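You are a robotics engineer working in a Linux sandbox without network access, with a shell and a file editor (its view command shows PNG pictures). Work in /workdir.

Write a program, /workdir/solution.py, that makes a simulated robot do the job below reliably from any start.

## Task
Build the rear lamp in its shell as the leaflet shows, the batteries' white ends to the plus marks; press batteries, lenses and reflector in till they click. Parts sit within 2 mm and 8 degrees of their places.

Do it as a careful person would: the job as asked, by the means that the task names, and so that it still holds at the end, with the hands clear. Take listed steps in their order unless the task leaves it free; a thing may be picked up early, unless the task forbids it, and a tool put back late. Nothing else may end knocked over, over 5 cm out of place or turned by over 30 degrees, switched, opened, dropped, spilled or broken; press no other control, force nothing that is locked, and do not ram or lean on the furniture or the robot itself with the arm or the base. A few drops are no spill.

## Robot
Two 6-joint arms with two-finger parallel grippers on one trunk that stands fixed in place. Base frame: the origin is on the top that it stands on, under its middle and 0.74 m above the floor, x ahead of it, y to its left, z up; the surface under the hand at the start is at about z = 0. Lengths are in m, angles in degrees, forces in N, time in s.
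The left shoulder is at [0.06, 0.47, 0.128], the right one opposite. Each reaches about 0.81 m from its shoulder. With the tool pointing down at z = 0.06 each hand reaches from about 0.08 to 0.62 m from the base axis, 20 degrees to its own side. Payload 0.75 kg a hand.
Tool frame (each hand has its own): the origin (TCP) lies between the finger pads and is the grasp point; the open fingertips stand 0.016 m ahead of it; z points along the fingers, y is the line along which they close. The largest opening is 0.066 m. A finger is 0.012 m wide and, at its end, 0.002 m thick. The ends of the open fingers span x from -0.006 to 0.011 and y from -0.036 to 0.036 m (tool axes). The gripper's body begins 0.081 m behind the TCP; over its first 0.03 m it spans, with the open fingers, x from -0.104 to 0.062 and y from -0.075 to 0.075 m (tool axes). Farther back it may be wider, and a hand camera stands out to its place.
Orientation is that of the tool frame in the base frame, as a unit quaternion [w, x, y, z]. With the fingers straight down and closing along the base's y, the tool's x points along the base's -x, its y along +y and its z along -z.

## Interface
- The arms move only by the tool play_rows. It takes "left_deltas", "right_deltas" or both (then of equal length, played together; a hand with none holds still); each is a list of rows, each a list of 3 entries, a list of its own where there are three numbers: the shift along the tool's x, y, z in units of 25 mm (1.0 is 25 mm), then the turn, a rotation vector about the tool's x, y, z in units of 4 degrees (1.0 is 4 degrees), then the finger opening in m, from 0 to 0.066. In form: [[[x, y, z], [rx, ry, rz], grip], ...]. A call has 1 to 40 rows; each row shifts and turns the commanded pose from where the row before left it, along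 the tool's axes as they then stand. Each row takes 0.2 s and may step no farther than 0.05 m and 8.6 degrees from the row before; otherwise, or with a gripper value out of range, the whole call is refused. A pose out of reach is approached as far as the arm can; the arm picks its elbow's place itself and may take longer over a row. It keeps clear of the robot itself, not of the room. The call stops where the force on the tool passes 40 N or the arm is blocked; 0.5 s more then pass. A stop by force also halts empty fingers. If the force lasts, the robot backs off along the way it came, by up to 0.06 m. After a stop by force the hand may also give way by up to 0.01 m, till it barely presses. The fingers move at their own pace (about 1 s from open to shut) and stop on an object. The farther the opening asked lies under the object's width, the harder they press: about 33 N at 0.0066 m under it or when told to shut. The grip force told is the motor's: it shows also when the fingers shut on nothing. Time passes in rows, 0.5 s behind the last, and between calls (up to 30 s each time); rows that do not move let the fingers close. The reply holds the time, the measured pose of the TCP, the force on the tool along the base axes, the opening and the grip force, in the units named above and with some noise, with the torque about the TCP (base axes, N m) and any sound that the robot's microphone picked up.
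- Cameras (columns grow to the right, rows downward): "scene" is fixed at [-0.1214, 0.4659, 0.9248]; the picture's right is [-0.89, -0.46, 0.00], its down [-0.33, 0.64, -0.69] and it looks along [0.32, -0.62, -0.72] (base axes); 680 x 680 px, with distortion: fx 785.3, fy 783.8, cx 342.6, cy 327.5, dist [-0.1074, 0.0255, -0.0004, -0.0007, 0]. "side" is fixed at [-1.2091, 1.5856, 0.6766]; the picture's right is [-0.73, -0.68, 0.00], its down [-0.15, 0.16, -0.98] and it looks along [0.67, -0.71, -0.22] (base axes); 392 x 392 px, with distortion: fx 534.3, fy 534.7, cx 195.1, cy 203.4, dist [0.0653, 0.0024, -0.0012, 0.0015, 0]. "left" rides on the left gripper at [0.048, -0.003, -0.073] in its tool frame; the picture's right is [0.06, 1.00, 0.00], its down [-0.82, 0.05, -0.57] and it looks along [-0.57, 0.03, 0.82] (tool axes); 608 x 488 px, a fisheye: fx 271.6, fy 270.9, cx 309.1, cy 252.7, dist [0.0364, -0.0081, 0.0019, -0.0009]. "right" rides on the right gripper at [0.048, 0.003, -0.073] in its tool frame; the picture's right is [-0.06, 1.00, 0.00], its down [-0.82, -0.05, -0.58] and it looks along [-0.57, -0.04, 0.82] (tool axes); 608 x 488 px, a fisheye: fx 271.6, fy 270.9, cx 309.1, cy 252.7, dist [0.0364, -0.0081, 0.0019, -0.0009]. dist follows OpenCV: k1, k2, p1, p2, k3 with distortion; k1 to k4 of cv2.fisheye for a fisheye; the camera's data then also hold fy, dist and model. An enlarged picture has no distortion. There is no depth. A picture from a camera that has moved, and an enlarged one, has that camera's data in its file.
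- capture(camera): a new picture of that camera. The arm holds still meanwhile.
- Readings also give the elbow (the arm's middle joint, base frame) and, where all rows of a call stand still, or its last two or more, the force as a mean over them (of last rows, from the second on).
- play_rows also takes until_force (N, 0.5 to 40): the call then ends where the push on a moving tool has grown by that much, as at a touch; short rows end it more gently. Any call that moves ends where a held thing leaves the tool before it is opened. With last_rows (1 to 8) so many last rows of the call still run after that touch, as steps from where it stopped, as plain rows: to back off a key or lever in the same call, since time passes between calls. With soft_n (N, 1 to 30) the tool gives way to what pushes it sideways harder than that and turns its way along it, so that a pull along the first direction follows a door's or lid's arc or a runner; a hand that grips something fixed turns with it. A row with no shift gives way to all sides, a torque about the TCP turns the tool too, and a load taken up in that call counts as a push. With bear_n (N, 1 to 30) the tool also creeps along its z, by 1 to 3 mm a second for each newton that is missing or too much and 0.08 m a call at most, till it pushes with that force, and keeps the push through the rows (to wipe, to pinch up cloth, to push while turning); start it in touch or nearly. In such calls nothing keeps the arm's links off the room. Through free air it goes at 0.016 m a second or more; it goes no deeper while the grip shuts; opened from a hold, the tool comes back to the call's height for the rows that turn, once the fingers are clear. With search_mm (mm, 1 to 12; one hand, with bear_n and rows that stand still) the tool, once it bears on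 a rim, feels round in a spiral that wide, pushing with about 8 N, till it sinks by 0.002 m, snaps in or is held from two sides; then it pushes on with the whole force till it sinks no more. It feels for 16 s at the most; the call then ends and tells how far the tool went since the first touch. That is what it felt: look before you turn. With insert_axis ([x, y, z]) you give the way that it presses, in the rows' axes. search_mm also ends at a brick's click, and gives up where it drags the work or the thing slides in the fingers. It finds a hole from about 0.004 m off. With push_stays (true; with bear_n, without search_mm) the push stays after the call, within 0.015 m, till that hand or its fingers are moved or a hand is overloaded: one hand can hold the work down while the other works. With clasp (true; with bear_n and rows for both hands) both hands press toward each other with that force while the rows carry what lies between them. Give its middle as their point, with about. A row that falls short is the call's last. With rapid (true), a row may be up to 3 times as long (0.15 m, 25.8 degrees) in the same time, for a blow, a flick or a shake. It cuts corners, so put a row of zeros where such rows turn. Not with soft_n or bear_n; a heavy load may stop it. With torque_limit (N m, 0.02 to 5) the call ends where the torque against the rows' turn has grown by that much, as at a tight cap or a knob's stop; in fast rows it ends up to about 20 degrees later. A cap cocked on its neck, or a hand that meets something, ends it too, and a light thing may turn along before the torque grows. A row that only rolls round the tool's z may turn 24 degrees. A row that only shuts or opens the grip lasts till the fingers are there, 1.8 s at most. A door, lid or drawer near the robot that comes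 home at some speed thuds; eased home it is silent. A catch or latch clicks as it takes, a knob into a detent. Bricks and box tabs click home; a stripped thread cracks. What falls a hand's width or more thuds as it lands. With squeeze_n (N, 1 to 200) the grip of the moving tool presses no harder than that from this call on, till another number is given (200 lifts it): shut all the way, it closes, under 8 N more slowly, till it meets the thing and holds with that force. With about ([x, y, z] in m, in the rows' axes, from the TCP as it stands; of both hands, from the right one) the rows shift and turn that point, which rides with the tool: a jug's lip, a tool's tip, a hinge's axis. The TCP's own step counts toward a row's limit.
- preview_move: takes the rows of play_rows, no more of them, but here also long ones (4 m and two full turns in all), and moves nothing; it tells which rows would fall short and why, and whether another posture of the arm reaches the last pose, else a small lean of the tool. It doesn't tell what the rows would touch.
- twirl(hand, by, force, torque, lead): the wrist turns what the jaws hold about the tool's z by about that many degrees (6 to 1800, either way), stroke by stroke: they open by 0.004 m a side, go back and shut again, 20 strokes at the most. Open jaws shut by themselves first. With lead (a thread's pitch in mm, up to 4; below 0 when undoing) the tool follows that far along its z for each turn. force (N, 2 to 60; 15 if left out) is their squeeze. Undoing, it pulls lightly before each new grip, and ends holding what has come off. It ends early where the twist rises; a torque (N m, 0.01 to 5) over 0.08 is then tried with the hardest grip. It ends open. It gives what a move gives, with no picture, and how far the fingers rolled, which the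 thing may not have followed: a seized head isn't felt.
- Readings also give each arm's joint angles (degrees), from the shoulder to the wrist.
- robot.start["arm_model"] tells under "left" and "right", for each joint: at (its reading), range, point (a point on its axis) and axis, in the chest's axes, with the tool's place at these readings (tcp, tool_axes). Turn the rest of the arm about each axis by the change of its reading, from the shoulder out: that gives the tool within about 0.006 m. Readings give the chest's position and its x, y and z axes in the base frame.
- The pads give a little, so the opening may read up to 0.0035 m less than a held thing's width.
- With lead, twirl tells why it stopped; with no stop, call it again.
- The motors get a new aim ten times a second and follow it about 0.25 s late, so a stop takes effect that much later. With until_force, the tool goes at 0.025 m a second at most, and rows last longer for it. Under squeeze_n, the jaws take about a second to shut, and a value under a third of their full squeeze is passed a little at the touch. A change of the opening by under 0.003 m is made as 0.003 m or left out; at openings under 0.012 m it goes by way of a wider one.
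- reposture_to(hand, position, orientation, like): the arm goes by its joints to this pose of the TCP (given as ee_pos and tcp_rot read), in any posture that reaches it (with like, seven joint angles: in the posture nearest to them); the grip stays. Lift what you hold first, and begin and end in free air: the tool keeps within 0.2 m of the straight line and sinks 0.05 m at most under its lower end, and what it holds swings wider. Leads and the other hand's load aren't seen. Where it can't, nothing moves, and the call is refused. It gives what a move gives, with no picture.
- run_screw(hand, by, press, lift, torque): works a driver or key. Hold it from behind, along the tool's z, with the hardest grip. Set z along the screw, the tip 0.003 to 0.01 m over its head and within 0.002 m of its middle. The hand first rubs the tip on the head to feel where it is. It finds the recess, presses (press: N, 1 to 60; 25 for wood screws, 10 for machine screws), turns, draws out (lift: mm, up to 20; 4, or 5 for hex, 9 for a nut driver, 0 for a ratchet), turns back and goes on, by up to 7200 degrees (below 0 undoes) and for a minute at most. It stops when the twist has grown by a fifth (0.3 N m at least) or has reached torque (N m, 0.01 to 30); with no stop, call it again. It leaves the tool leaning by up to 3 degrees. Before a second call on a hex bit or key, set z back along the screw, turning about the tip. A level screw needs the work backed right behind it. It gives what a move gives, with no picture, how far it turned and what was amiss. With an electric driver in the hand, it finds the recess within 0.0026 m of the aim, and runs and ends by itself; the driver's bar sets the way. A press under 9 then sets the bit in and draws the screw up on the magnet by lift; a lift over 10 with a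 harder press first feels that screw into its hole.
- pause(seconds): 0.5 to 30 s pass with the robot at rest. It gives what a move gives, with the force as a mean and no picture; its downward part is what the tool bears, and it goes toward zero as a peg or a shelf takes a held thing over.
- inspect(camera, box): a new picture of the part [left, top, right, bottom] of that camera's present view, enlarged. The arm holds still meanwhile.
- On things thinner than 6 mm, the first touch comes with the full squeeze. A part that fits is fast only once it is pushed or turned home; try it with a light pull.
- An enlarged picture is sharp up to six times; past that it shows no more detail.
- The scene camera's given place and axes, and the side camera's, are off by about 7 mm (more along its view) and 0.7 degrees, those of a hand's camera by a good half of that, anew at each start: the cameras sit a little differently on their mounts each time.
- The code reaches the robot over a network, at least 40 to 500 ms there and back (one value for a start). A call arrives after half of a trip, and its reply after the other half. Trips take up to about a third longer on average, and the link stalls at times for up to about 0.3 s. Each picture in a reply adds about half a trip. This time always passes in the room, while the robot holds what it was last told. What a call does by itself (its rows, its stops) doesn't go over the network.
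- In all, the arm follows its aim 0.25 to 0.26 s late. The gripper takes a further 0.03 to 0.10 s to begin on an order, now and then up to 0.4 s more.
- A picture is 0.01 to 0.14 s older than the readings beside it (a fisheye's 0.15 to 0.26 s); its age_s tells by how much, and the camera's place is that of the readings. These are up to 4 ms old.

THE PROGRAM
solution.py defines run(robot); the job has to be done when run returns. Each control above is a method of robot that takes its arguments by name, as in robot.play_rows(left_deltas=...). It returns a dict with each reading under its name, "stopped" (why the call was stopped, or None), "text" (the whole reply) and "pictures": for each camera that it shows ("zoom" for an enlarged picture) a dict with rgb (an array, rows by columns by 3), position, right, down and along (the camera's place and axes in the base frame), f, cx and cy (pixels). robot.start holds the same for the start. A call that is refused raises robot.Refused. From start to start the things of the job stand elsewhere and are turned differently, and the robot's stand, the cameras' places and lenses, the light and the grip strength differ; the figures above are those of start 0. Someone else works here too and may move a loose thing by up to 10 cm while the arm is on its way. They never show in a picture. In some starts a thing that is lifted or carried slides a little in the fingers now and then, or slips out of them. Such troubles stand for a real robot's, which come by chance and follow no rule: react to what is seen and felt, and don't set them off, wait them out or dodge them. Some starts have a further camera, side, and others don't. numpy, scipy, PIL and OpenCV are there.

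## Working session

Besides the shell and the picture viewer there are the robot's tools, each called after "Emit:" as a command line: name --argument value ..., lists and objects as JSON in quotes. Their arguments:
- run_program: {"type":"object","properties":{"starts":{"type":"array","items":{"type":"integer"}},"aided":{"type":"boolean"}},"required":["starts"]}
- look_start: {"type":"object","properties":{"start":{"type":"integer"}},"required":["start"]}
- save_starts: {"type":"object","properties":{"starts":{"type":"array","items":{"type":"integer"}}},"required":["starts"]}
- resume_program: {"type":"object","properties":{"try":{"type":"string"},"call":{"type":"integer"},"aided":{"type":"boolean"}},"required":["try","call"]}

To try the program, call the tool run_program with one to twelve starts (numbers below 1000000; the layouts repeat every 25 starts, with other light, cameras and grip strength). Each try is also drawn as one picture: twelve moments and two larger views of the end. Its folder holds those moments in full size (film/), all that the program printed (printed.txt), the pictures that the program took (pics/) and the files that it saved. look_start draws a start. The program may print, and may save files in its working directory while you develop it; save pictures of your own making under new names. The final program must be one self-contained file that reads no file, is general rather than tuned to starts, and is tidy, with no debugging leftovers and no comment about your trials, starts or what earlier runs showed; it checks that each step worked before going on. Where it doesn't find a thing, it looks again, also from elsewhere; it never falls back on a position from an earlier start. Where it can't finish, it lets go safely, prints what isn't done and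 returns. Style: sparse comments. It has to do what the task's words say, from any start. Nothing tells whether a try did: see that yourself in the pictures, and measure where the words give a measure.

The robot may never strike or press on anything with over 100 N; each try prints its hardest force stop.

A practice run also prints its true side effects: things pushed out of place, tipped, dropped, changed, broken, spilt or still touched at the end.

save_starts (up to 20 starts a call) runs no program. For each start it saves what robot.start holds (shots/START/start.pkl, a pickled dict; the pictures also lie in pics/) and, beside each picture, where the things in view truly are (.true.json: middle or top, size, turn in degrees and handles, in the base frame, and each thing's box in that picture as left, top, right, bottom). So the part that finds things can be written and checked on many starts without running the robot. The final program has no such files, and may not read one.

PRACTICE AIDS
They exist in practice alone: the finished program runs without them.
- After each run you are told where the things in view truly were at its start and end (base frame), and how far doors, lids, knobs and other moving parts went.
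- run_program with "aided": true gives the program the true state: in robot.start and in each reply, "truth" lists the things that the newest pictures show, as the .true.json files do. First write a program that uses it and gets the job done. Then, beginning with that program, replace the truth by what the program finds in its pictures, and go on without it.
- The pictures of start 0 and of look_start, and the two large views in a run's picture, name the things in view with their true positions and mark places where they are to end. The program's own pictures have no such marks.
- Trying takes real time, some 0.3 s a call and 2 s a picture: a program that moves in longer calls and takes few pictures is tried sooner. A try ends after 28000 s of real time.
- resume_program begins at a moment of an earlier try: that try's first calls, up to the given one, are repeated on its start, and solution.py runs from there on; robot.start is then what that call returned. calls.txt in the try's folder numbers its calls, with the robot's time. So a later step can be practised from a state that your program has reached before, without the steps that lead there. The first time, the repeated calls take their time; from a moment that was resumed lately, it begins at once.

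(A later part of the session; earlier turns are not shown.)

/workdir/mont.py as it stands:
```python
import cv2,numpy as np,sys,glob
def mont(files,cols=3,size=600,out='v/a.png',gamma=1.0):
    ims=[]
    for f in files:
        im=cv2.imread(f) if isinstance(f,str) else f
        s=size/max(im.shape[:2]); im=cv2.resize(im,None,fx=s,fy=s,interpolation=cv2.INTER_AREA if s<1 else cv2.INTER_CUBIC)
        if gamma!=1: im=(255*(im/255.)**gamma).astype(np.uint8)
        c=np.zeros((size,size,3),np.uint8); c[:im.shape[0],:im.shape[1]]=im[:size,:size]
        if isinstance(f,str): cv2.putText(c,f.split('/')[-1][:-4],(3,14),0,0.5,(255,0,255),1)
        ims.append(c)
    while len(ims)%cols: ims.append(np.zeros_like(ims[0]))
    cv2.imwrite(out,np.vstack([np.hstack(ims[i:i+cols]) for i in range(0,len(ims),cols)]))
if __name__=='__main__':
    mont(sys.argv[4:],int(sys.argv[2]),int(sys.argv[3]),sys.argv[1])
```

Emit:
run_program --starts '[55,58,59,61,63,65,68,69]' --aided true

```text
start 55: the program ran to its end; ended at 1026 s after 666 calls; force stops 0; side effects: none; picture: runs/042_start55/film.png
truly, at the start (base frame, m): circuit board middle [0.229, -0.167, 0.01], turned -24.0 degrees; mirror cup middle [0.135, -0.376, 0.005], turned 42.0 degrees; mirror cup middle [0.355, -0.359, 0.009], turned 85.0 degrees; lamp button middle [0.425, -0.157, 0.01], turned 107.0 degrees; battery middle [0.239, -0.281, 0.009], turned -68.0 degrees; side lens middle [0.094, -0.117, 0.003], turned 32.0 degrees; battery middle [0.279, -0.346, 0.009], turned -88.0 degrees; side lens middle [0.4, -0.33, 0.007], turned 157.0 degrees; lamp lens middle [0.373, -0.044, 0.015], turned -53.0 degrees; reflector middle [0.394, -0.442, 0.014], turned 56.0 degrees; new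 jockey wheel middle [0.238, 0.355, 0.015], turned -90.0 degrees; cage plate middle [0.44, 0.222, 0.014], turned -90.0 degrees; new jockey wheel middle [0.238, 0.27, 0.015], turned -90.0 degrees; leaflet middle [0.629, 0.25, 0.133], turned -90.0 degrees; thumb nut middle [0.277, 0.188, 0.013], turned -90.0 degrees; sixteen-tooth cog middle [0.168, 0.71, 0.021], turned -90.0 degrees
truly, at the end (base frame, m): circuit board middle [0.345, -0.209, 0.018], turned -90.0 degrees; mirror cup middle [0.345, -0.187, 0.019], turned -65.0 degrees; lamp button middle [0.344, -0.209, 0.027], turned 77.0 degrees; battery middle [0.317, -0.185, 0.017], turned -90.0 degrees; side lens middle [0.331, -0.148, 0.018], turned 90.0 degrees; battery middle [0.317, -0.234, 0.017], turned -90.0 degrees; side lens middle [0.331, -0.271, 0.018], turned -90.0 degrees; lamp lens middle [0.344, -0.209, 0.018], turned -90.0 degrees; reflector middle [0.317, -0.209, 0.018], turned 90.0 degrees; lamp shell middle [0.331, -0.209, 0.012], turned -90.0 degrees; new jockey wheel middle [0.238, 0.355, 0.015], turned -90.0 degrees; leaflet middle [0.61, -0.261, 0.133], turned -91.0 degrees; cage plate middle [0.44, 0.222, 0.014], turned -90.0 degrees; new jockey wheel middle [0.238, 0.27, 0.015], turned -90.0 degrees; scrap tray middle [0.295, 0.082, 0.011], turned -90.0 degrees; worn jockey wheel middle [0.47, 0.053, 0.003], turned -90.0 degrees
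The rear lamp is built.

start 58: the program ran to its end; ended at 1195 s after 669 calls; force stops 0; side effects: none; picture: runs/042_start58/film.png
truly, at the start (base frame, m): circuit board middle [0.106, -0.172, 0.006], turned 168.0 degrees; mirror cup middle [0.229, -0.358, 0.009], turned 55.0 degrees; mirror cup middle [0.396, 0.071, 0.005], turned -45.0 degrees; lamp button middle [0.255, -0.097, 0.01], turned 28.0 degrees; battery middle [0.237, -0.292, 0.009], turned -89.0 degrees; side lens middle [0.251, -0.216, 0.007], turned 19.0 degrees; battery middle [0.278, -0.367, 0.009], turned -90.0 degrees; side lens middle [0.131, -0.05, 0.003], turned -120.0 degrees; lamp lens middle [0.425, -0.38, 0.015], turned 81.0 degrees; reflector middle [0.108, -0.312, 0.011], turned 114.0 degrees; new jockey wheel middle [0.238, 0.355, 0.015], turned -90.0 degrees; cage plate middle [0.44, 0.222, 0.014], turned -90.0 degrees; new jockey wheel middle [0.238, 0.27, 0.015], turned -90.0 degrees; leaflet middle [0.629, 0.25, 0.133], turned -90.0 degrees; lamp shell middle [0.33, -0.21, 0.012], turned -90.0 degrees; thumb nut middle [0.277, 0.188, 0.013], turned -90.0 degrees
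truly, at the end (base frame, m): circuit board middle [0.344, -0.209, 0.018], turned -90.0 degrees; mirror cup middle [0.344, -0.187, 0.019], turned -77.0 degrees; mirror cup middle [0.344, -0.231, 0.019], turned -14.0 degrees; lamp button middle [0.344, -0.209, 0.027], turned 0.0 degrees; battery middle [0.317, -0.234, 0.016], turned -90.0 degrees; side lens middle [0.331, -0.271, 0.018], turned -90.0 degrees; battery middle [0.317, -0.185, 0.016], turned -90.0 degrees; side lens middle [0.33, -0.148, 0.018], turned 90.0 degrees; lamp lens middle [0.344, -0.21, 0.018], turned 90.0 degrees; reflector middle [0.317, -0.21, 0.018], turned -90.0 degrees; lamp shell middle [0.33, -0.21, 0.012], turned -90.0 degrees; new jockey wheel middle [0.238, 0.355, 0.015], turned -90.0 degrees; leaflet middle [0.613, -0.219, 0.133], turned -87.0 degrees; cage plate middle [0.44, 0.222, 0.014], turned -90.0 degrees; new jockey wheel middle [0.238, 0.27, 0.015], turned -90.0 degrees; scrap tray middle [0.295, 0.082, 0.011], turned -90.0 degrees
The rear lamp is built.

start 59: the program ran to its end; ended at 1276 s after 675 calls; force stops 0; side effects: none; picture: runs/042_start59/film.png
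truly, at the start (base frame, m): circuit board middle [0.328, -0.042, 0.016], turned 18.0 degrees; mirror cup middle [0.232, -0.223, 0.009], turned 35.0 degrees; mirror cup middle [0.139, -0.028, 0.005], turned 45.0 degrees; lamp button middle [0.158, -0.191, 0.006], turned 143.0 degrees; battery middle [0.238, -0.288, 0.009], turned -71.0 degrees; side lens middle [0.403, -0.125, 0.007], turned -151.0 degrees; battery middle [0.277, -0.369, 0.009], turned -82.0 degrees; side lens middle [0.123, -0.112, 0.003], turned -107.0 degrees; lamp lens middle [0.086, -0.235, 0.011], turned 81.0 degrees; reflector middle [0.41, -0.462, 0.013], turned 85.0 degrees; scrap tray middle [0.295, 0.082, 0.011], turned -90.0 degrees; thumb nut middle [0.277, 0.188, 0.013], turned -90.0 degrees; worn jockey wheel middle [0.47, 0.053, 0.003], turned -90.0 degrees; thumb nut middle [0.222, 0.188, 0.013], turned -90.0 degrees; lamp shell middle [0.33, -0.21, 0.012], turned -90.0 degrees; worn jockey wheel middle [0.47, 0.115, 0.003], turned -90.0 degrees
truly, at the end (base frame, m): circuit board middle [0.344, -0.21, 0.018], turned -90.0 degrees; mirror cup middle [0.344, -0.188, 0.019], turned 17.0 degrees; mirror cup middle [0.344, -0.231, 0.019], turned 45.0 degrees; lamp button middle [0.344, -0.209, 0.027], turned -111.0 degrees; battery middle [0.317, -0.185, 0.017], turned -90.0 degrees; side lens middle [0.331, -0.271, 0.018], turned -90.0 degrees; battery middle [0.317, -0.234, 0.016], turned -90.0 degrees; side lens middle [0.33, -0.148, 0.018], turned 90.0 degrees; lamp lens middle [0.344, -0.21, 0.018], turned 90.0 degrees; reflector middle [0.317, -0.21, 0.018], turned -90.0 degrees; lamp shell middle [0.33, -0.21, 0.012], turned -90.0 degrees; new jockey wheel middle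 [0.238, 0.355, 0.015], turned -90.0 degrees; new jockey wheel middle [0.238, 0.27, 0.015], turned -90.0 degrees; leaflet middle [0.616, -0.218, 0.133], turned -92.0 degrees; scrap tray middle [0.295, 0.082, 0.011], turned -90.0 degrees; thumb nut middle [0.277, 0.188, 0.013], turned -90.0 degrees
The rear lamp is built.

start 61: the program ran to its end; ended at 943 s after 573 calls; force stops 0; side effects: none; picture: runs/042_start61/film.png
truly, at the start (base frame, m): circuit board middle [0.101, -0.308, 0.006], turned 118.0 degrees; mirror cup middle [0.409, -0.039, 0.009], turned -9.0 degrees; mirror cup middle [0.314, -0.104, 0.009], turned 57.0 degrees; lamp button middle [0.242, -0.235, 0.01], turned 99.0 degrees; battery middle [0.314, -0.333, 0.009], turned -89.0 degrees; side lens middle [0.397, -0.276, 0.007], turned 21.0 degrees; battery middle [0.281, -0.367, 0.009], turned -100.0 degrees; side lens middle [0.37, -0.07, 0.007], turned 14.0 degrees; lamp lens middle [0.118, -0.086, 0.011], turned 152.0 degrees; reflector middle [0.334, -0.448, 0.014], turned -88.0 degrees; scrap tray middle [0.295, 0.082, 0.011], turned -90.0 degrees; thumb nut middle [0.277, 0.188, 0.013], turned -90.0 degrees; thumb nut middle [0.222, 0.188, 0.013], turned -90.0 degrees; worn jockey wheel middle [0.47, 0.053, 0.003], turned -90.0 degrees; lamp shell middle [0.33, -0.21, 0.012], turned -90.0 degrees; worn jockey wheel middle [0.47, 0.115, 0.003], turned -90.0 degrees
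truly, at the end (base frame, m): circuit board middle [0.344, -0.21, 0.018], turned -90.0 degrees; mirror cup middle [0.345, -0.188, 0.019], turned -145.0 degrees; mirror cup middle [0.345, -0.232, 0.019], turned -152.0 degrees; lamp button middle [0.345, -0.21, 0.027], turned -170.0 degrees; battery middle [0.317, -0.185, 0.016], turned -90.0 degrees; side lens middle [0.33, -0.271, 0.018], turned -90.0 degrees; battery middle [0.317, -0.234, 0.016], turned -90.0 degrees; side lens middle [0.33, -0.148, 0.018], turned 90.0 degrees; lamp lens middle [0.344, -0.21, 0.018], turned -90.0 degrees; reflector middle [0.317, -0.21, 0.018], turned 90.0 degrees; lamp shell middle [0.33, -0.21, 0.012], turned -90.0 degrees; new jockey wheel middle [0.238, 0.355, 0.015], turned -90.0 degrees; new jockey wheel middle [0.238, 0.27, 0.015], turned -90.0 degrees; leaflet middle [0.595, -0.203, 0.133], turned -91.0 degrees; thumb nut middle [0.277, 0.188, 0.013], turned -90.0 degrees; scrap tray middle [0.295, 0.082, 0.011], turned -90.0 degrees
The rear lamp is built.

start 63: the program ran to its end; ended at 1068 s after 636 calls; force stops 0; side effects: none; picture: runs/042_start63/film.png
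truly, at the start (base frame, m): circuit board middle [0.165, -0.224, 0.008], turned 62.0 degrees; mirror cup middle [0.334, -0.497, 0.005], turned -72.0 degrees; mirror cup middle [0.314, -0.372, 0.009], turned 91.0 degrees; lamp button middle [0.259, -0.156, 0.01], turned -134.0 degrees; battery middle [0.233, -0.337, 0.009], turned -93.0 degrees; side lens middle [0.456, -0.227, 0.007], turned -30.0 degrees; battery middle [0.25, -0.276, 0.009], turned -100.0 degrees; side lens middle [0.164, -0.12, 0.003], turned -91.0 degrees; lamp lens middle [0.353, -0.039, 0.015], turned 96.0 degrees; reflector middle [0.429, -0.331, 0.015], turned -103.0 degrees; new jockey wheel middle [0.238, 0.355, 0.015], turned -90.0 degrees; cage plate middle [0.44, 0.222, 0.014], turned -90.0 degrees; new jockey wheel middle [0.238, 0.27, 0.015], turned -90.0 degrees; leaflet middle [0.629, 0.25, 0.133], turned -90.0 degrees; thumb nut middle [0.277, 0.188, 0.013], turned -90.0 degrees; lamp shell middle [0.33, -0.21, 0.012], turned -90.0 degrees
truly, at the end (base frame, m): circuit board middle [0.344, -0.21, 0.018], turned -90.0 degrees; lamp button middle [0.344, -0.21, 0.027], turned 8.0 degrees; side lens middle [0.331, -0.148, 0.018], turned 90.0 degrees; battery middle [0.317, -0.234, 0.016], turned -90.0 degrees; side lens middle [0.33, -0.271, 0.018], turned -90.0 degrees; lamp lens middle [0.344, -0.21, 0.018], turned -90.0 degrees; reflector middle [0.317, -0.209, 0.018], turned -90.0 degrees; lamp shell middle [0.33, -0.209, 0.012], turned -90.0 degrees; new jockey wheel middle [0.238, 0.355, 0.015], turned -90.0 degrees; leaflet middle [0.603, -0.245, 0.133], turned -93.0 degrees; cage plate middle [0.44, 0.222, 0.014], turned -90.0 degrees; new jockey wheel middle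 [0.238, 0.27, 0.015], turned -90.0 degrees; scrap tray middle [0.295, 0.082, 0.011], turned -90.0 degrees; worn jockey wheel middle [0.47, 0.053, 0.003], turned -90.0 degrees; leaflet middle [0.629, 0.25, 0.133], turned -90.0 degrees; thumb nut middle [0.277, 0.188, 0.013], turned -90.0 degrees
Trying again: the reflector has gone.
The rear lamp is built.

start 65: the program ran to its end; ended at 426 s after 189 calls; force stops 0; side effects: none; picture: runs/042_start65/film.png
truly, at the start (base frame, m): circuit board middle [0.25, -0.26, 0.01], turned 108.0 degrees; mirror cup middle [0.273, -0.01, 0.009], turned -109.0 degrees; mirror cup middle [0.237, -0.007, 0.009], turned -169.0 degrees; lamp button middle [0.148, -0.284, 0.006], turned -151.0 degrees; battery middle [0.218, -0.355, 0.014], turned -90.0 degrees; side lens middle [0.421, -0.2, 0.007], turned -13.0 degrees; battery middle [0.263, -0.364, 0.014], turned -97.0 degrees; side lens middle [0.267, -0.114, 0.007], turned -178.0 degrees; lamp lens middle [0.455, -0.049, 0.015], turned 97.0 degrees; reflector middle [0.355, -0.356, 0.015], turned -156.0 degrees; new jockey wheel middle [0.238, 0.355, 0.015], turned -90.0 degrees; cage plate middle [0.44, 0.222, 0.014], turned -90.0 degrees; new jockey wheel middle [0.238, 0.27, 0.015], turned -90.0 degrees; leaflet middle [0.629, 0.25, 0.133], turned -90.0 degrees; thumb nut middle [0.277, 0.188, 0.013], turned -90.0 degrees; lamp shell middle [0.33, -0.21, 0.012], turned -90.0 degrees
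truly, at the end (base frame, m): circuit board middle [0.228, -0.213, 0.01], turned 107.0 degrees; mirror cup middle [0.273, -0.01, 0.009], turned -109.0 degrees; mirror cup middle [0.237, -0.007, 0.009], turned -169.0 degrees; lamp button middle [0.148, -0.284, 0.006], turned -151.0 degrees; battery middle [0.218, -0.355, 0.014], turned -90.0 degrees; side lens middle [0.421, -0.2, 0.007], turned -13.0 degrees; battery middle [0.263, -0.364, 0.014], turned -97.0 degrees; side lens middle [0.267, -0.114, 0.007], turned -178.0 degrees; lamp lens middle [0.455, -0.049, 0.015], turned 97.0 degrees; reflector middle [0.355, -0.356, 0.015], turned -156.0 degrees; lamp shell middle [0.33, -0.21, 0.012], turned -90.0 degrees; new jockey wheel middle [0.238, 0.355, 0.015], turned -90.0 degrees; leaflet middle [0.615, -0.292, 0.133], turned -88.0 degrees; cage plate middle [0.44, 0.222, 0.014], turned -90.0 degrees; new jockey wheel middle [0.238, 0.27, 0.015], turned -90.0 degrees; scrap tray middle [0.295, 0.082, 0.011], turned -90.0 degrees
Trying again: the circuit board has gone.
Trying again: the fingers missed the circuit board.
Trying again: the fingers missed the circuit board.
Trying again: the fingers missed the circuit board.
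Trying again: the fingers missed the circuit board.
Trying again: the fingers missed the circuit board.
Trying again: the fingers missed the circuit board.
Trying again: the fingers missed the circuit board.
Trying again: the fingers missed the circuit board.
Trying again: the fingers missed the circuit board.
Stopped: the circuit board cannot be fitted. Not fitted: circuit board, mirror cup, mirror cup, button, battery, battery, lamp lens, reflector, side lens, side lens.

start 68: the program ran to its end; ended at 993 s after 576 calls; force stops 0; side effects: none; picture: runs/042_start68/film.png
truly, at the start (base frame, m): circuit board middle [0.139, -0.1, 0.006], turned 89.0 degrees; mirror cup middle [0.258, -0.171, 0.009], turned -149.0 degrees; mirror cup middle [0.317, -0.051, 0.009], turned 143.0 degrees; lamp button middle [0.402, -0.449, 0.006], turned 168.0 degrees; battery middle [0.235, -0.373, 0.009], turned -91.0 degrees; side lens middle [0.102, -0.296, 0.003], turned 164.0 degrees; battery middle [0.337, -0.347, 0.009], turned -104.0 degrees; side lens middle [0.259, -0.292, 0.007], turned 77.0 degrees; lamp lens middle [0.436, -0.044, 0.015], turned 77.0 degrees; reflector middle [0.458, -0.338, 0.015], turned -81.0 degrees; new jockey wheel middle [0.238, 0.355, 0.015], turned -90.0 degrees; cage plate middle [0.44, 0.222, 0.014], turned -90.0 degrees; new jockey wheel middle [0.238, 0.27, 0.015], turned -90.0 degrees; lamp shell middle [0.33, -0.21, 0.012], turned -90.0 degrees; leaflet middle [0.629, 0.25, 0.133], turned -90.0 degrees; leaflet middle [0.599, -0.299, 0.133], turned -91.0 degrees
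truly, at the end (base frame, m): circuit board middle [0.344, -0.21, 0.018], turned -90.0 degrees; lamp button middle [0.344, -0.21, 0.027], turned 2.0 degrees; side lens middle [0.331, -0.148, 0.018], turned 90.0 degrees; battery middle [0.317, -0.234, 0.016], turned -90.0 degrees; side lens middle [0.331, -0.271, 0.018], turned -90.0 degrees; lamp lens middle [0.344, -0.21, 0.018], turned -90.0 degrees; reflector middle [0.317, -0.21, 0.018], turned -90.0 degrees; lamp shell middle [0.331, -0.21, 0.012], turned -90.0 degrees; new jockey wheel middle [0.238, 0.355, 0.015], turned -90.0 degrees; leaflet middle [0.599, -0.299, 0.133], turned -91.0 degrees; cage plate middle [0.44, 0.222, 0.014], turned -90.0 degrees; new jockey wheel middle [0.238, 0.27, 0.015], turned -90.0 degrees; scrap tray middle [0.295, 0.082, 0.011], turned -90.0 degrees; worn jockey wheel middle [0.47, 0.053, 0.003], turned -90.0 degrees; leaflet middle [0.629, 0.25, 0.133], turned -90.0 degrees; thumb nut middle [0.277, 0.188, 0.013], turned -90.0 degrees
The rear lamp is built.

start 69: the program ran to its end; ended at 1293 s after 1007 calls; force stops 0; side effects: none; picture: runs/042_start69/film.png
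truly, at the start (base frame, m): circuit board middle [0.277, -0.034, 0.015], turned -30.0 degrees; mirror cup middle [0.122, -0.072, 0.005], turned 94.0 degrees; mirror cup middle [0.297, -0.32, 0.009], turned -87.0 degrees; lamp button middle [0.41, -0.377, 0.01], turned -91.0 degrees; battery middle [0.219, -0.335, 0.014], turned -90.0 degrees; side lens middle [0.082, -0.232, 0.003], turned -77.0 degrees; battery middle [0.317, -0.37, 0.009], turned -105.0 degrees; side lens middle [0.406, -0.116, 0.007], turned 135.0 degrees; lamp lens middle [0.112, -0.164, 0.011], turned -167.0 degrees; reflector middle [0.115, -0.32, 0.011], turned 133.0 degrees; new jockey wheel middle [0.238, 0.355, 0.015], turned -90.0 degrees; cage plate middle [0.44, 0.222, 0.014], turned -90.0 degrees; new jockey wheel middle [0.238, 0.27, 0.015], turned -90.0 degrees; leaflet middle [0.629, 0.25, 0.133], turned -90.0 degrees; leaflet middle [0.595, -0.306, 0.133], turned -94.0 degrees; folded orange t-shirt middle [0.122, -0.713, 0.052], turned -180.0 degrees
truly, at the end (base frame, m): circuit board middle [0.344, -0.21, 0.018], turned -90.0 degrees; mirror cup middle [0.344, -0.232, 0.019], turned 56.0 degrees; mirror cup middle [0.344, -0.188, 0.019], turned 48.0 degrees; lamp button middle [0.344, -0.209, 0.027], turned -165.0 degrees; battery middle [0.317, -0.185, 0.017], turned -90.0 degrees; side lens middle [0.331, -0.148, 0.018], turned 90.0 degrees; battery middle [0.317, -0.234, 0.016], turned -90.0 degrees; side lens middle [0.331, -0.271, 0.018], turned -90.0 degrees; lamp lens middle [0.344, -0.209, 0.018], turned -90.0 degrees; reflector middle [0.317, -0.209, 0.018], turned -90.0 degrees; lamp shell middle [0.331, -0.209, 0.012], turned -90.0 degrees; leaflet middle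 [0.595, -0.306, 0.133], turned -94.0 degrees; scrap tray middle [0.295, 0.082, 0.011], turned -90.0 degrees; new jockey wheel middle [0.238, 0.355, 0.015], turned -90.0 degrees; worn jockey wheel middle [0.47, 0.053, 0.003], turned -90.0 degrees; cage plate middle [0.44, 0.222, 0.014], turned -90.0 degrees
The rear lamp is built.
```

```bash
cd /workdir && python3 lg.py 042 | sed 's/ pv!//g; s/ pv//g' | cut -c1-2000; awk '$1>=18 && $1<=50' runs/042_start65/log.txt | grep -v preview | cut -c1-170
```

```text
== 042_start55
........ ? |  19 circuit board c0.03 t0. o.82 w10.9.. e0.1. ? |  28 mirror cup cinf t17 restage 3.19 0.00 o.68 w14.3. ? |  33 mirror cup c0.00 t0. o.78 w14.3.. e0.1.. ? |  44 mirror cup c0.00 t0. o.71 w14.0.. ODD [('cup', [12, 19, 21], 1)].. e0.1 ODD [].. ? |  59 button c0.01 t0. o.81 w10.1.. e0.1.. ? |  70 battery c2.64 t6. o.69 w9.00.. snap ? ? |  78 battery c0.15 t4. o.60 w9.00.. snap.... ? |  92 lamp lens c0.08 t0. o.76 w23.0.. e0.9 snap ? | 100 reflector c0.30 t2. o.63 w23.0.. e0.2. snap. ? ? | 111 side lens cinf t91 restage 0.04 4.91 o.79 w38.1 ? ? | 116 side lens c4.89 t43 o.79 w38.1.. e0.4. snap. ? | 129 side lens c5.15 t45 o.84 w38.1.. e0.3. snap. END 1023.60.
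   shell [0.56 0.66 0.77] fitted [0.68 0.7  0.74] held [0.55 0.63 0.75] fingers ['0.94'] low 249
== 042_start58
........ ? |  19 circuit board c0.13 t1. o.79 w10.9.. e0.4. ? |  28 mirror cup c1.04 t19 o.76 w14.2.. e0.2.. ? |  39 mirror cup c1.02 t10 o.79 w13.6.. ODD [('cup', [12, 22, 20], 0)] e0.1 ODD [].. ? |  50 button c0.00 t0. o.81 w10.6.. e0.1.. ? ? |  62 battery c0.22 t7. o.55 w9.10.. e0.2 snap ? ? |  71 battery c8.69 t23 restage 2.41 0.01 o.56 w9.10.... ? ? |  83 battery c0.01 t1. o.48 w9.10.. snap.... ? |  97 lamp lens c0.03 t0. o.66 w22.7.. e0.3 snap ? | 105 reflector c1.96 t21 o.63 w23.0.. e2.8. snap. ? | 115 side lens c7.78 t41 restage 0.16 5.15 o.70 w38.2 ? ? ? | 121 side lens c5.25 t45 o.65 w38.2.. e0.6. snap. ? ? | 135 side lens c6.01 t40 restage 0.43 4.85 o.73 w38.2 ? ? ? | 141 side lens c4.74 t43 o.66 w38.2.. e0.5.. snap. END 1192.50.
   shell [0.57 0.63 0.76] fitted [0.54 0.63 0.68] held [0.47 0.55 0.7 ] fingers ['0.92'] low 272
== 042_start59
........ ? |  19 circuit board c1.78 t21 o.72 w10.9.. e0.7. ? |  28 mirror cup c0.03 t0. o.82 w14.2.. e0.1.. ? |  39 mirror cup c0.03 t0. o.84 w13.5.. e0.1.. ? |  50 button c0.01 t0. o.73 w9.90.. e0.1.. ? |  61 battery c9.55 t17 restage 2.72 0.03 o.58 w9.20.... ? ? ? |  74 battery c0.09 t1. o.65 w9.20.. e6.5 TIGHT 0.84 [ 0.29  0.46  1.68  0.1 snap ? |  83 battery c0.28 t6. o.55 w9.20.. snap.... ? |  97 lamp lens c0.36 t9. o.72 w23.1.. e2.0 snap ? ? | 106 reflector c0.11 t2. o.60 w23.1.... TIGHT 0.81 [-0.51 -0.38  0.31 -0.0.. e1.0. snap. ? | 125 side lens cinf t94 restage 0.10 5.10 o.79 w38.3 ? ? | 130 side lens c5.38 t46 o.77 w38.3.. TIGHT 0.69 [-0.77 -0.3   1.45 -0.3.. e0.6. snap. ? | 147 side lens cinf t90 restage 0.12 4.87 o.74 w38.3 ? ? | 152 side lens c5.14 t46 o.71 w38.3.. e0.4. snap. END 1273.10.
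   shell [0.58 0.66 0.77] fitted [0.61 0.65 0.7 ] held [0.51 0.62 0.7 ] fingers ['0.93'] low 282
== 042_start61
........ ? |  19 circuit board c2.16 t19 o.78 w10.8.. e0.3. ? |  28 mirror cup c0.02 t0. o.82 w13.5.. e0.2.. ? |  39 mirror cup c0.04 t0. o.72 w13.8.. e0.1.. ? |  50 button c0.00 t0. o.80 w10.2.. e0.1.. ? |  61 battery c3.33 t11 o.50 w9.00.. snap ? ? |  69 battery c0.01 t1. o.68 w9.00.. snap.... ? |  83 lamp lens c0.03 t0. o.61 w23.1.. e0.5. snap. ? |  93 reflector c0.63 t3. o.60 w23.1.. e0.6. snap. ? | 103 side lens c18.13 t50 restage 0.11 5.02 o.77 w38.1 ? | 107 side lens c5.63 t47 o.78 w38.1.. e0.6. snap. ? ? | 120 side lens c5.00 t44 o.69 w38.1.. e0.4. snap. END 940.10.
   shell [0.58 0.65 0.76] fitted [0.62 0.68 0.71] held [0.54 0.6  0.72] fingers ['0.93'] low 264
== 042_start63
........ ? |  19 circuit board c0.72 t5. o.73 w10.9.. e0.5. ? |  28 mirror cup c0.09 t0. o.71 w13.6.. ODD [('cup', [11, -22, 20], 0)] e0.1 ODD [].. ? |  39 mirror cup c0.08 t5. o.78 w13.6.. e0.1.. ? |  50 button c0.00 t0. o.70 w10.4.... e0.0.. ? ? |  66 battery c0.07 t2. o.63 w9.10.. snap ? ? |  74 battery c7.74 t20 restage 2.63 0.03 o.57 w9.10.... ? ? ? |  87 battery c0.05 t4. o.54 w9.10.. e1.7 snap.... ? | 102 lamp lens c0.23 t1. o.57 w23.0.. e5.5 snap ? | 110 reflector c0.27 t1. o.27 !!111 the reflector has gone!! ? | 112 reflector c0.12 t1. o.74 w23.0.. e1.5.. snap. ? ? | 123 side lens c6.20 t45 restage 0.06 5.07 o.71 w38.3 ? ? | 128 side lens c5.36 t46 o.65 w38.2.... e0.8. snap. ? ? | 141 side lens cinf t89 restage 0.23 4.94 o.74 w38.2 ? | 145 side lens c4.82 t43 o.66 w38.2.. e0.7. snap. END 1065.20.
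   shell [0.51 0.56 0.75] fitted [0.56 0.59 0.7 ] held [0.48 0.58 0.67] fingers ['0.91'] low 260
== 042_start65
........ ? |  19 circuit board c0.19 t1. o.24 !! 20 the circuit board has gone!! x ? |  31 circuit board c1.48 t14 o.73 w0.00 !! 32 the fingers missed the circuit board!! ? |  33 circuit board c0.06 t0. o.76 w0.00 !! 34 the fingers missed the circuit board!! ? |  35 circuit board c0.02 t0. o.75 w0.00 !! 36 the fingers missed the circuit board!! ? |  37 circuit board c0.07 t0. o.82 w0.00 !! 38 the fingers missed the circuit board!! ? |  39 circuit board c0.16 t1. o.81 w0.00 !! 40 the fingers missed the circuit board!! ? |  41 circuit board c0.17 t1. o.83 w0.00 !! 42 the fingers missed the circuit board!! ? |  43 circuit board c0.14 t0. o.82 w0.00 !! 44 the fingers missed the circuit board!! ? |  45 circuit board c0.18 t1. o.82 w0.00 !! 46 the fingers missed the circuit board!! ? |  47 circuit board c0.17 t1. o.82 w0.00 !! 48 the fingers missed the circuit board!! END 422.00.
   shell [0.68 0.72 0.76] fitted [0. 0. 0.] held [0. 0. 0.] fingers ['0.59'] low 0
== 042_start68
........ ? |  19 circuit board c0.26 t1. o.76 w10.7.. e0.1. ? |  28 mirror cup c0.02 t0. o.78 w13.6.. ODD [('cup', [12, -22, 21], 0)] e0.1 ODD [].. ? |  39 mirror cup c0.05 t0. o.72 w13.9.. e0.0.. ? |  50 button c0.01 t0. o.81 w10.1.. e0.2.. ? |  61 battery c0.03 t2. o.65 w9.00.. e1.4 snap ? |  69 battery c5.47 t16 o.63 w9.00.. snap.... ? |  83 lamp lens c0.39 t5. o.59 w22.9.. e3.9 snap ? |  91 reflector c0.75 t4. o.70 w23.2.. e3.5.. snap. ? ? ? | 103 side lens c10.64 t40 restage 0.22 5.17 o.73 w38.3 ? | 107 side lens c5.07 t43 o.77 w38.3.. e0.8. snap. ? | 119 side lens cinf t91 restage 3.10 4.97 o.83 w20.9 ? ? ? | 125 side lens c4.96 t44 o.76 w38.3.. e0.8. snap. END 990.30.
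   shell [0.54 0.6  0.73] fitted [0.57 0.61 0.68] held [0.52 0.6  0.71] fingers ['0.92'] low 243
== 042_start69
........ ? |  19 circuit board c0.61 t5. o.79 w10.8.. e0.4. ? |  28 mirror cup c0.00 t0. o.77 w14.3.. e0.1.. ? |  39 mirror cup c0.03 t0. o.82 w14.3.. e0.1.. ? |  50 button c0.00 t0. o.76 w10.6.. e0.0.. ? |  61 battery c0.03 t3. o.58 w9.00.. snap ? ? |  69 battery c4.04 t8. o.62 w9.00.. snap.... ? |  83 lamp lens c0.24 t1. o.60 w23.1.. e0.2... !! 93 lamp lens did not seat!! |  93 lamp lens c0.09 t0. restage 0.08 0.00. o.67 w23.1 TIGHT 0.69 [-0.18 -0.04  0.11 -0.0.... ? | 106 lamp lens c0.05 t0. o.68 w23.1.. e0.7 snap ? | 114 reflector cinf t17 restage 2.99 0.00 o.59 w23.1 ? | 118 reflector c0.01 t0. o.70 w23.1.. e0.7. snap. ? ? | 129 side lens cinf t89 restage 0.08 5.02 o.77 w38.3 ? ? | 134 side lens c5.01 t44 o.67 w38.3.. e0.7. snap. ? ? | 147 side lens c6.43 t45 restage 0.43 5.10 o.77 w38.3 ? ? ? ? | 154 side lens c5.07 t44 o.65 w38.3.. e0.6. snap. END 1290.10.
   shell [0.56 0.64 0.75] fitted [0.61 0.65 0.72] held [0.54 0.6  0.67] fingers ['0.93'] low 337
 18   saw lamp lens [463.02 -53.14  16.83] 0.60
 18   saw lamp lens [ 361.49 -358.67   16.68] 0.12
 18   saw reflector [ 361.17 -358.79   17.68] 0.65
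 18   saw reflector [297.28  45.78  16.52] 0.28
 18   saw reflector [360.5   84.13  12.77] 0.18
 18   saw reflector [317.76 106.22  15.4 ] 0.12
 18   saw reflector [462.71 -53.19  20.61] 0.12
 18   saw circuit board [ 256.7  -264.11    9.03] 0.62
 18   saw circuit board [ 270.32 -344.8     9.1 ] 0.11
 18   saw side lens [ 274.81 -118.87    5.47] 0.70
 18   saw side lens [ 429.06 -203.92    5.52] 0.67
 18   saw battery [ 224.3  -357.04   12.79] 0.74
 18   saw battery [ 269.27 -366.59   12.22] 0.69
 18   saw battery [ 250.65 -245.17   13.26] 0.13
 18   saw battery [ 267.92 -288.8     9.12] 0.12
 18   saw button [ 154.91 -286.69    8.57] 0.77
 18   saw mirror cup [244.8  -11.19   8.75] 0.42
 18   saw mirror cup [281.62 -14.59   9.92] 0.40
 18   saw mirror cup [ 271.2  -341.86    7.1 ] 0.18
 18   saw mirror cup [ 392.17 -241.06    7.32] 0.17
 18   saw mirror cup [ 373.32 -138.44    8.38] 0.13
 18   saw mirror cup [ 300.25 -286.86    7.44] 0.12
 19   ways [(0.32, [-0.0, 0.0, 1.0]), (0.16, [-0.0, 0.0, 1.0])]
 19 circuit board [ 256.82 -264.31    9.35] cost 0.19 tilt 1.25
 20   over 0.24 [-4.73  0.64  0.27 -2.16  0.76  0.08]
 20 TROUBLE the circuit board has gone
 22   ways []
 24   SLID 8 0.44 0.38
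 24   SLID 12 0.42 0.37
 24   SLID 8 0.46 0.38
 24   SLID 12 0.48 0.46
 24   SLID 8 0.45 0.39
 27   SLID 16 0.56 0.44
 27   SLID 20 0.59 0.56
 27   SLID 24 0.66 0.59
 27   SLID 0 0.66 0.59
 27   SLID 12 0.46 0.41
 27   SLID 16 0.47 0.46
 27   SLID 20 0.57 0.47
 27   SLID 24 0.63 0.57
 27   SLID 28 0.70 0.63
 27   SLID 0 0.71 0.62
 28   SLID -28 0.59 0.41
 28   SLID -28 0.66 0.40
 30   saw lamp lens [462.92 -53.89  16.31] 0.64
 30   saw lamp lens [ 362.02 -361.35   14.45] 0.11
 30   saw reflector [ 361.76 -360.83   15.59] 0.56
 30   saw reflector [318.59  41.54  15.86] 0.27
 30   saw reflector [298.77 117.05  17.35] 0.27
 30   saw reflector [248.98  88.09  14.6 ] 0.19
 30   saw reflector [462.52 -53.88  17.52] 0.13
 30   saw circuit board [ 236.98 -218.09    9.46] 0.58
 30   saw side lens [ 273.5  -118.27    7.89] 0.73
 30   saw side lens [ 427.9  -204.13    5.8 ] 0.60
 30   saw battery [ 223.91 -357.18    9.93] 0.74
 30   saw battery [ 269.37 -366.99   10.76] 0.67
 30   saw battery [ 226.07 -192.09    2.46] 0.39
 30   saw battery [ 247.3  -242.83    9.85] 0.10
 30   saw button [ 154.69 -287.93    8.78] 0.67
 30   saw mirror cup [280.91 -13.83  10.35] 0.45
 30   saw mirror cup [245.66 -11.47   8.25] 0.34
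 30   saw mirror cup [ 395.76 -184.82    8.35] 0.15
 30   saw mirror cup [ 302.57 -286.61    7.81] 0.14
 30   saw mirror cup [ 222.6  -115.12    8.71] 0.13
 30   saw mirror cup [237.89 -59.16   7.68] 0.12
 31   ways [(0.28, [-0.0, 0.0, 1.0]), (0.11, [-0.0, 0.0, 1.0])]
 31 circuit board [ 237.24 -218.06    9.41] cost 1.48 tilt 14.23
 32   over 0.73 [ 0.29  0.06 -0.26  0.35 -0.05 -0.05]
 32   at [-0.49  0.21 -1.35  0.19  0.03  0.02] [1.  0.7 3.8]
 32   at [ 0.6  -0.08 -0.16 -0.12 -0.04 -0.11] [1.4 1.2 2.5]
 32   width 0.00 24.90 [ 0.56 -0.56 -0.06 -0.22  0.14 -0.18]
 32 TROUBLE the fingers missed the circuit board
 33   ways [(0.3, [0.0, 0.0, 1.0]), (0.11, [0.0, 0.0, 1.0])]
 33 circuit board [ 238.56 -215.39    8.98] cost 0.06 tilt 0.81
 34   over 0.76 [ 0.49 -0.08  0.33  0.14 -0.48  0.01]
 34   at [-0.14 -0.03 -1.03  0.18  0.21 -0.06] [0.5 0.5 4.2]
 34   at [ 0.04  0.66 -0.04  0.16 -0.2   0.44] [0.5 1.  3.6]
 34   width 0.00 24.70 [-0.21  0.51 -0.09  0.09 -0.08  0.36]
 34 TROUBLE the fingers missed the circuit board
 35   ways [(0.28, [-0.0, 0.0, 1.0]), (0.12, [-0.0, 0.0, 1.0])]
 35 circuit board [ 240.82 -214.3     9.  ] cost 0.02 tilt 0.90
 36   over 0.75 [ 0.35  0.05  0.29  0.27 -0.26 -0.03]
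 36   at [ 0.19  0.05 -0.21 -0.1  -0.04 -0.09] [0.9 1.6 3.1]
 36   width 0.00 24.80 [ 0.15 -0.07 -0.03 -0.12  0.08 -0.17]
 36 TROUBLE the fingers missed the circuit board
 37   ways [(0.28, [-0.0, 0.0, 1.0]), (0.12, [-0.0, 0.0, 1.0])]
 37 circuit board [ 242.9  -213.67    9.16] cost 0.07 tilt 0.99
 38   over 0.82 [ 0.2  -0.15 -0.03  0.43  0.51 -0.12]
 38   at [-1.03 -0.8  -1.94 -0.04 -0.07  0.12] [1.  1.1 4.1]
 38   at [ 0.83  0.45  1.14 -0.04 -0.05  0.13] [1.9 1.7 2.3]
 38   at [1.05 0.56 1.13 0.14 0.14 0.12] [-1.5 -2.3 -0.7]
 38   at [0.95 0.26 0.82 0.16 0.15 0.04] [-3.  -3.7 -1.5]
 38   at [-0.23  0.78  0.64 -0.06 -0.18  0.06] [-3.6 -3.8 -2.3]
 38   width 0.00 25.10 [-0.54 -0.35 -0.61 -0.23 -0.21  0.12]
 38 TROUBLE the fingers missed the circuit board
 39   ways [(0.31, [-0.0, -0.0, 1.0]), (0.15, [-0.0, 0.0, 1.0])]
 39 circuit board [ 242.08 -213.54    8.97] cost 0.16 tilt 1.04
 40   over 0.81 [ 0.34 -0.45  0.16 -0.45  0.66 -0.  ]
 40   at [ 0.26  1.04  1.01  0.4  -0.08  0.02] [1.  0.8 3. ]
 40   at [ 0.06  0.74 -0.69  0.   -0.12 -0.04] [ 2.9  4.  -1.3]
 40   width 0.00 24.70 [ 0.06  0.74 -0.81 -0.02 -0.1  -0.04]
 40 TROUBLE the fingers missed the circuit board
 41   ways [(0.31, [-0.0, -0.0, 1.0]), (0.14, [-0.0, 0.0, 1.0])]
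 41 circuit board [ 242.19 -213.47    8.92] cost 0.17 tilt 1.13
 42   over 0.83 [ 0.17 -0.27  0.26 -0.36  0.88 -0.01]
 42   at [-0.04  0.24 -0.99  0.14 -0.11 -0.06] [1.2 1.7 4.9]
 42   at [ 0.07  0.22  0.1   0.15 -0.13 -0.07] [-0.2  0.7  2.7]
 42   width 0.00 24.60 [ 0.41 -0.62 -0.19 -0.21 -0.15 -0.07]
 42 TROUBLE the fingers missed the circuit board
 43   ways [(0.31, [-0.0, -0.0, 1.0]), (0.14, [-0.0, -0.0, 1.0])]
 43 circuit board [ 239.54 -214.75    9.01] cost 0.14 tilt 0.98
 44   over 0.82 [ 0.82 -0.31  0.04 -0.76  0.44 -0.03]
 44   at [ 0.55  0.83 -0.78 -0.01  0.01 -0.14] [1.1 0.6 4.5]
 44   at [ 1.35  0.98  0.72  0.15 -0.32 -0.16] [-4.1 -4.1  0.6]
 44   at [-0.42  0.51  0.97  0.26 -0.08  0.31] [-2.9 -4.2 -0.3]
 44   at [ 0.38 -0.81 -1.16 -0.13 -0.08 -0.09] [ 3.   4.1 -2.7]
 44   at [-0.1  -1.41  0.08 -0.3   0.03  0.04] [0.5 0.8 4. ]
 44   at [-0.39  1.54  0.66  0.41  0.02  0.16] [ 0.3 -1.4  1.7]
 44   width 0.00 24.20 [ 0.64 -0.12 -1.2  -0.12  0.04  0.1 ]
 44 TROUBLE the fingers missed the circuit board
 45   ways [(0.31, [-0.0, 0.0, 1.0]), (0.14, [-0.0, 0.0, 1.0])]
 45 circuit board [ 239.69 -214.8     8.85] cost 0.18 tilt 1.25
 46   over 0.82 [ 0.51 -0.07  0.35 -0.14  0.87  0.02]
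 46   at [ 0.37  0.93 -1.    0.1  -0.15  0.18] [-0.6  1.7  3.4]
 46   at [0.24 0.25 0.19 0.02 0.   0.18] [1.1 0.2 3.2]
 46   width 0.00 24.60 [-0.23 -0.13 -0.27 -0.06  0.23  0.03]
 46 TROUBLE the fingers missed the circuit board
 47   ways [(0.32, [-0.0, -0.0, 1.0]), (0.15, [-0.0, -0.0, 1.0])]
 47 circuit board [ 237.41 -215.02    9.14] cost 0.17 tilt 1.15
 48   over 0.82 [ 0.41 -0.73 -0.01 -0.99  0.71  0.  ]
 48   at [-0.42 -0.1   0.2   0.2  -0.27 -0.14] [0.2 2.  3. ]
 48   width 0.00 25.70 [-0.77 -0.36 -0.32  0.11 -0.11 -0.2 ]
 48 TROUBLE the fingers missed the circuit board
 48 END 422.00
 49   shell 0.81 [ 0.04 -0.23  0.07 -0.06  0.02  0.03]
```

```bash
cd /workdir && grep -h "fingers 0" runs/042*/log.txt runs/040*/log.txt runs/035*/log.txt; python3 mont.py v/a.png 3 520 runs/042_start65/o{010,034,036}.jpg runs/042_start63/o010.jpg runs/042_start68/o010.jpg runs/042_start69/o010.jpg; cat src/b_fit.py | sed -n 60,196p
```

```text
 10 fingers 0.94 [ 4.25  3.25 -2.55 -0.19  0.4   0.03]
 10 fingers 0.92 [ 0.7  -3.88  2.2   0.03  0.26 -0.14]
 10 fingers 0.93 [ 5.25 -0.23 -0.12 -0.18  0.45 -0.12]
 10 fingers 0.93 [ 1.29 -4.52  0.12  0.22  0.19  0.09]
 10 fingers 0.91 [-1.57  3.1   1.4  -0.04  0.06 -0.17]
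 10 fingers 0.59 [ 7.14 -1.32 -2.81 -0.07  0.39  0.23]
 10 fingers 0.92 [ 4.98 -0.27 -2.59  0.1   0.54 -0.14]
 10 fingers 0.93 [ 0.26 -0.6  -1.83  0.1   0.29 -0.2 ]
 10 fingers 0.92 [ 2.64  0.81 -0.32  0.06  0.24 -0.32]
 10 fingers 0.88 [-6.07  4.71  4.4  -0.26 -0.    0.1 ]
 10 fingers 0.92 [ 1.51  2.28 -1.55 -0.28  0.21  0.07]
 10 fingers 0.93 [-3.56 -3.9   7.34 -0.19  0.26 -0.29]
 10 fingers 0.94 [ 3.7  -0.24 -4.33 -0.06  0.21 -0.31]
 10 fingers 0.93 [ 2.92 -1.23 -3.04  0.06  0.44 -0.19]
 10 fingers 0.92 [-5.36 -1.62  1.53  0.12  0.24 -0.15]
 10 fingers 0.93 [ 2.99 -0.91 -8.65 -0.17  0.59 -0.09]
 10 fingers 0.94 [ 2.73 -4.29  0.31  0.12  0.23 -0.11]
                rims.line(a + out, b + out, weight)
        for centre, r in self.domes:
            R = swing(Z, eye - centre)
            rims.circle((0, 0, 0), r)
            rows = rims.parts[-1]
            rows[:, :3], rows[:, 3:6] = centre + rows[:, :3] @ R.T, rows[:, 3:6] @ R.T
            rows[:, 6] = rows[:, 2] > centre[2]
        rows = np.concatenate(self.parts + rims.parts)
        return rows[rows[:, 6] != 0]

    def hides(self, points, eye, grow=-0.04):
        hidden = np.zeros(len(points), bool)
        for planes in self.solids:
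            here = points @ planes[:, :3].T + planes[:, 3] - grow
            rate = (planes[:, :3] @ eye + planes[:, 3] - grow) - here
            cross = -here / np.where(abs(rate) < 1e-9, 1e-9, rate)
            enter = np.where(rate < 0, cross, 0).max(1)
            leave = np.where(rate >= 0, cross, 1).min(1)
            hidden |= np.maximum(enter, 0) < np.minimum(leave, 1)
        return hidden


class View:
    """An enlarged picture. camera is the pose that it was taken from, as well as that is known."""

    def __init__(self, picture, camera=None):
        self.rgb, self.f = picture['rgb'], float(picture['f'])
        self.centre = np.array([picture['cx'], picture['cy']], float)
        self.camera = camera
        if self.f > 1000:
            size = round(len(self.rgb) * 850 / self.f)
            scale = size / len(self.rgb)
            self.rgb = cv2.resize(self.rgb, (size, size), interpolation=cv2.INTER_AREA)
            self.f, self.centre = self.f * scale, (self.centre + 0.5) * scale - 0.5
        level = np.log(self.rgb.astype(np.float32) + 25)
        level = cv2.GaussianBlur(level, (0, 0), 1.0)
        self.slopes = [cv2.Sobel(level, cv2.CV_32F, *d, scale=1 / 8) for d in ((1, 0), (0, 1))]

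    def pixels(self, points):
        return self.centre + self.f * points[..., :2] / np.maximum(points[..., 2:], 1e-3)

    def inside(self, uv, margin=3):
        return np.all((uv > margin) & (uv < np.array(self.rgb.shape[1::-1]) - 1 - margin), axis=-1)

    def across(self, uv, normal, reach):
        """Edge strength along each normal, from -reach to reach pixels."""
        steps = np.arange(-reach, reach + 1)
        along = normal[:, ::-1] * [1, -1]
        gx = gy = 0
        for side in (-1.5, 0, 1.5):
            at = ((uv + side * along)[:, None] + steps[:, None] * normal[:, None]).astype(np.float32)
            gx, gy = (total + cv2.remap(s, at[..., 0], at[..., 1], cv2.INTER_LINEAR) / 3
                      for total, s in zip((gx, gy), self.slopes))
        nx, ny = normal.T[..., None, None]
        return norm(gx * nx + gy * ny, axis=2), norm(gx * ny - gy * nx, axis=2)


def visible_edges(shape, T, view, covers):
    """The edges of a shape at T (camera frame) that are in the picture, and how each moves across with T."""
    eye = inv(T)[:3, 3]
    rows = shape.edges(eye)
    points = carry(T, rows[:, :3])
    keep = (points[:, 2] > 5) & view.inside(view.pixels(points))
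    rows, points = rows[keep], points[keep]
    keep = ~shape.hides(rows[:, :3], eye)
    for cover, where, grow in covers:
        back = inv(where)
        keep &= ~cover.hides(carry(back, points), back[:3, 3], grow)
    rows, points = rows[keep], points[keep]
    uv = view.pixels(points)
    tangent = view.pixels(points + 0.1 * rows[:, 3:6] @ T[:3, :3].T) - uv
    normal = unit(tangent)[:, ::-1] * [1, -1]
    weight = rows[:, 6] * np.minimum(1, norm(tangent, axis=1) * points[:, 2] / (0.1 * view.f))
    pull = np.c_[normal * view.f, -(normal * (uv - view.centre)).sum(1)] / points[:, 2:] @ T[:3, :3]
    return uv, normal, weight, np.c_[pull, np.radians(np.cross(rows[:, :3], pull))]


def edge_peaks(view, uv, normal, reach):
    """The place and the merit of the edges that cross each normal."""
    g, askew = view.across(uv, normal, reach + 1)
    before, mid, after = g[:, :-2], g[:, 1:-1], g[:, 2:]
    clean = np.maximum(mid - 0.7 * askew[:, 1:-1] - 0.004, 0)
    merit = np.where((mid > before) & (mid >= after), clean / (clean + 0.025), 0)
    place = np.arange(-reach, reach + 1) + np.clip(0.5 * (before - after) / np.minimum(before - 2 * mid + after, -1e-9), -1, 1)
    best = np.argsort(-merit, axis=1)[:, :max(3, reach // 3)]
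    return np.take_along_axis(place, best, 1), np.take_along_axis(merit, best, 1)


def anneal(place, merit, weight, J, d, centre, widths):
    """Draws the pose steps d (one a row, in units of doubt) onto the edge peaks; centre is the guess."""
    for width in widths:
        gap = place - (d @ J.T)[..., None]
        like = merit * np.exp(-0.5 * (gap / width) ** 2)
        share = like / (like.sum(2, keepdims=True) + 0.15)
        w = share.sum(2) * weight / width ** 2
        H = (w[:, None] * J.T) @ J + 4 * np.eye(6)
        push = ((share * gap).sum(2) * weight / width ** 2) @ J + 4 * (centre - d)
        d = d + np.linalg.solve(H, push[..., None])[..., 0]
    gap = place - (d @ J.T)[..., None]
    return d, (merit * np.exp(-0.5 * (gap / widths[-1]) ** 2)).max(2) @ weight


def doubt(spread, frame=np.eye(4)):
    """How far off a guess may be (mm, degrees) along and about the axes of a frame, given in the shape's own."""
    R, p = frame[:3, :3], frame[:3, 3]
    return np.block([[R, np.radians(np.cross(p, R.T).T)], [0 * R, R]]) * spread


def fit(shape, view, guess, doubts, covers=(), tries=1500):
    """The pose of a shape near the guess, and the share of its edges that the picture bears out."""
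    T, rng, gone = inv(view.camera) @ guess, np.random.default_rng(0), np.zeros(6)
    covers = [(cover, inv(view.camera) @ where, grow) for cover, where, grow in covers]
    for stage in range(3):
        uv, normal, weight, J = visible_edges(shape, T, view, covers)
        if len(uv) < 12:
            return guess, 0.0
        J = J @ doubts
        if stage == 0:
            reach = int(np.clip(2.5 * np.percentile(norm(J, axis=1), 75), 6, 70))
            place, merit = edge_peaks(view, uv, normal, reach)
            blur = max(1.5, reach / 14)
            table = (merit[..., None] * np.exp(-0.5 * ((np.arange(-reach - 1, reach + 2) - place[..., None]) / blur) ** 2)).max(1)
            table[:, [0, -1]] = 0
            d = rng.normal(size=(tries, 6)) * rng.uniform(0.2, 1.2, (tries, 1))
            for spread in (0.3, 0.12, 0):
                at = np.clip(np.rint(d @ J.T).astype(int) + reach + 1, 0, 2 * reach + 2)
                d = d[np.argsort(-(table[np.arange(len(J)), at] @ weight))[:30]]
                if spread:
                    d = np.r_[d, np.repeat(d, tries // 60, 0) + rng.normal(size=(30 * (tries // 60), 6)) * spread]
            d, widths = d[::3], np.geomspace(1.3 * blur, 1.2, 7)
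        else:
            place, merit = edge_peaks(view, uv, normal, 6)
            d, widths = np.zeros((1, 6)), (1.6, 1.2, 1.0, 0.9, 0.9)
        d, score = anneal(place, merit, weight, J, d, -gone, widths)
        best = np.argmax(score - ((d + gone) ** 2).sum(1))
        T, gone = T @ twist(doubts @ d[best]), gone + d[best]
    return view.camera @ T, score[best] / weight.sum()
```

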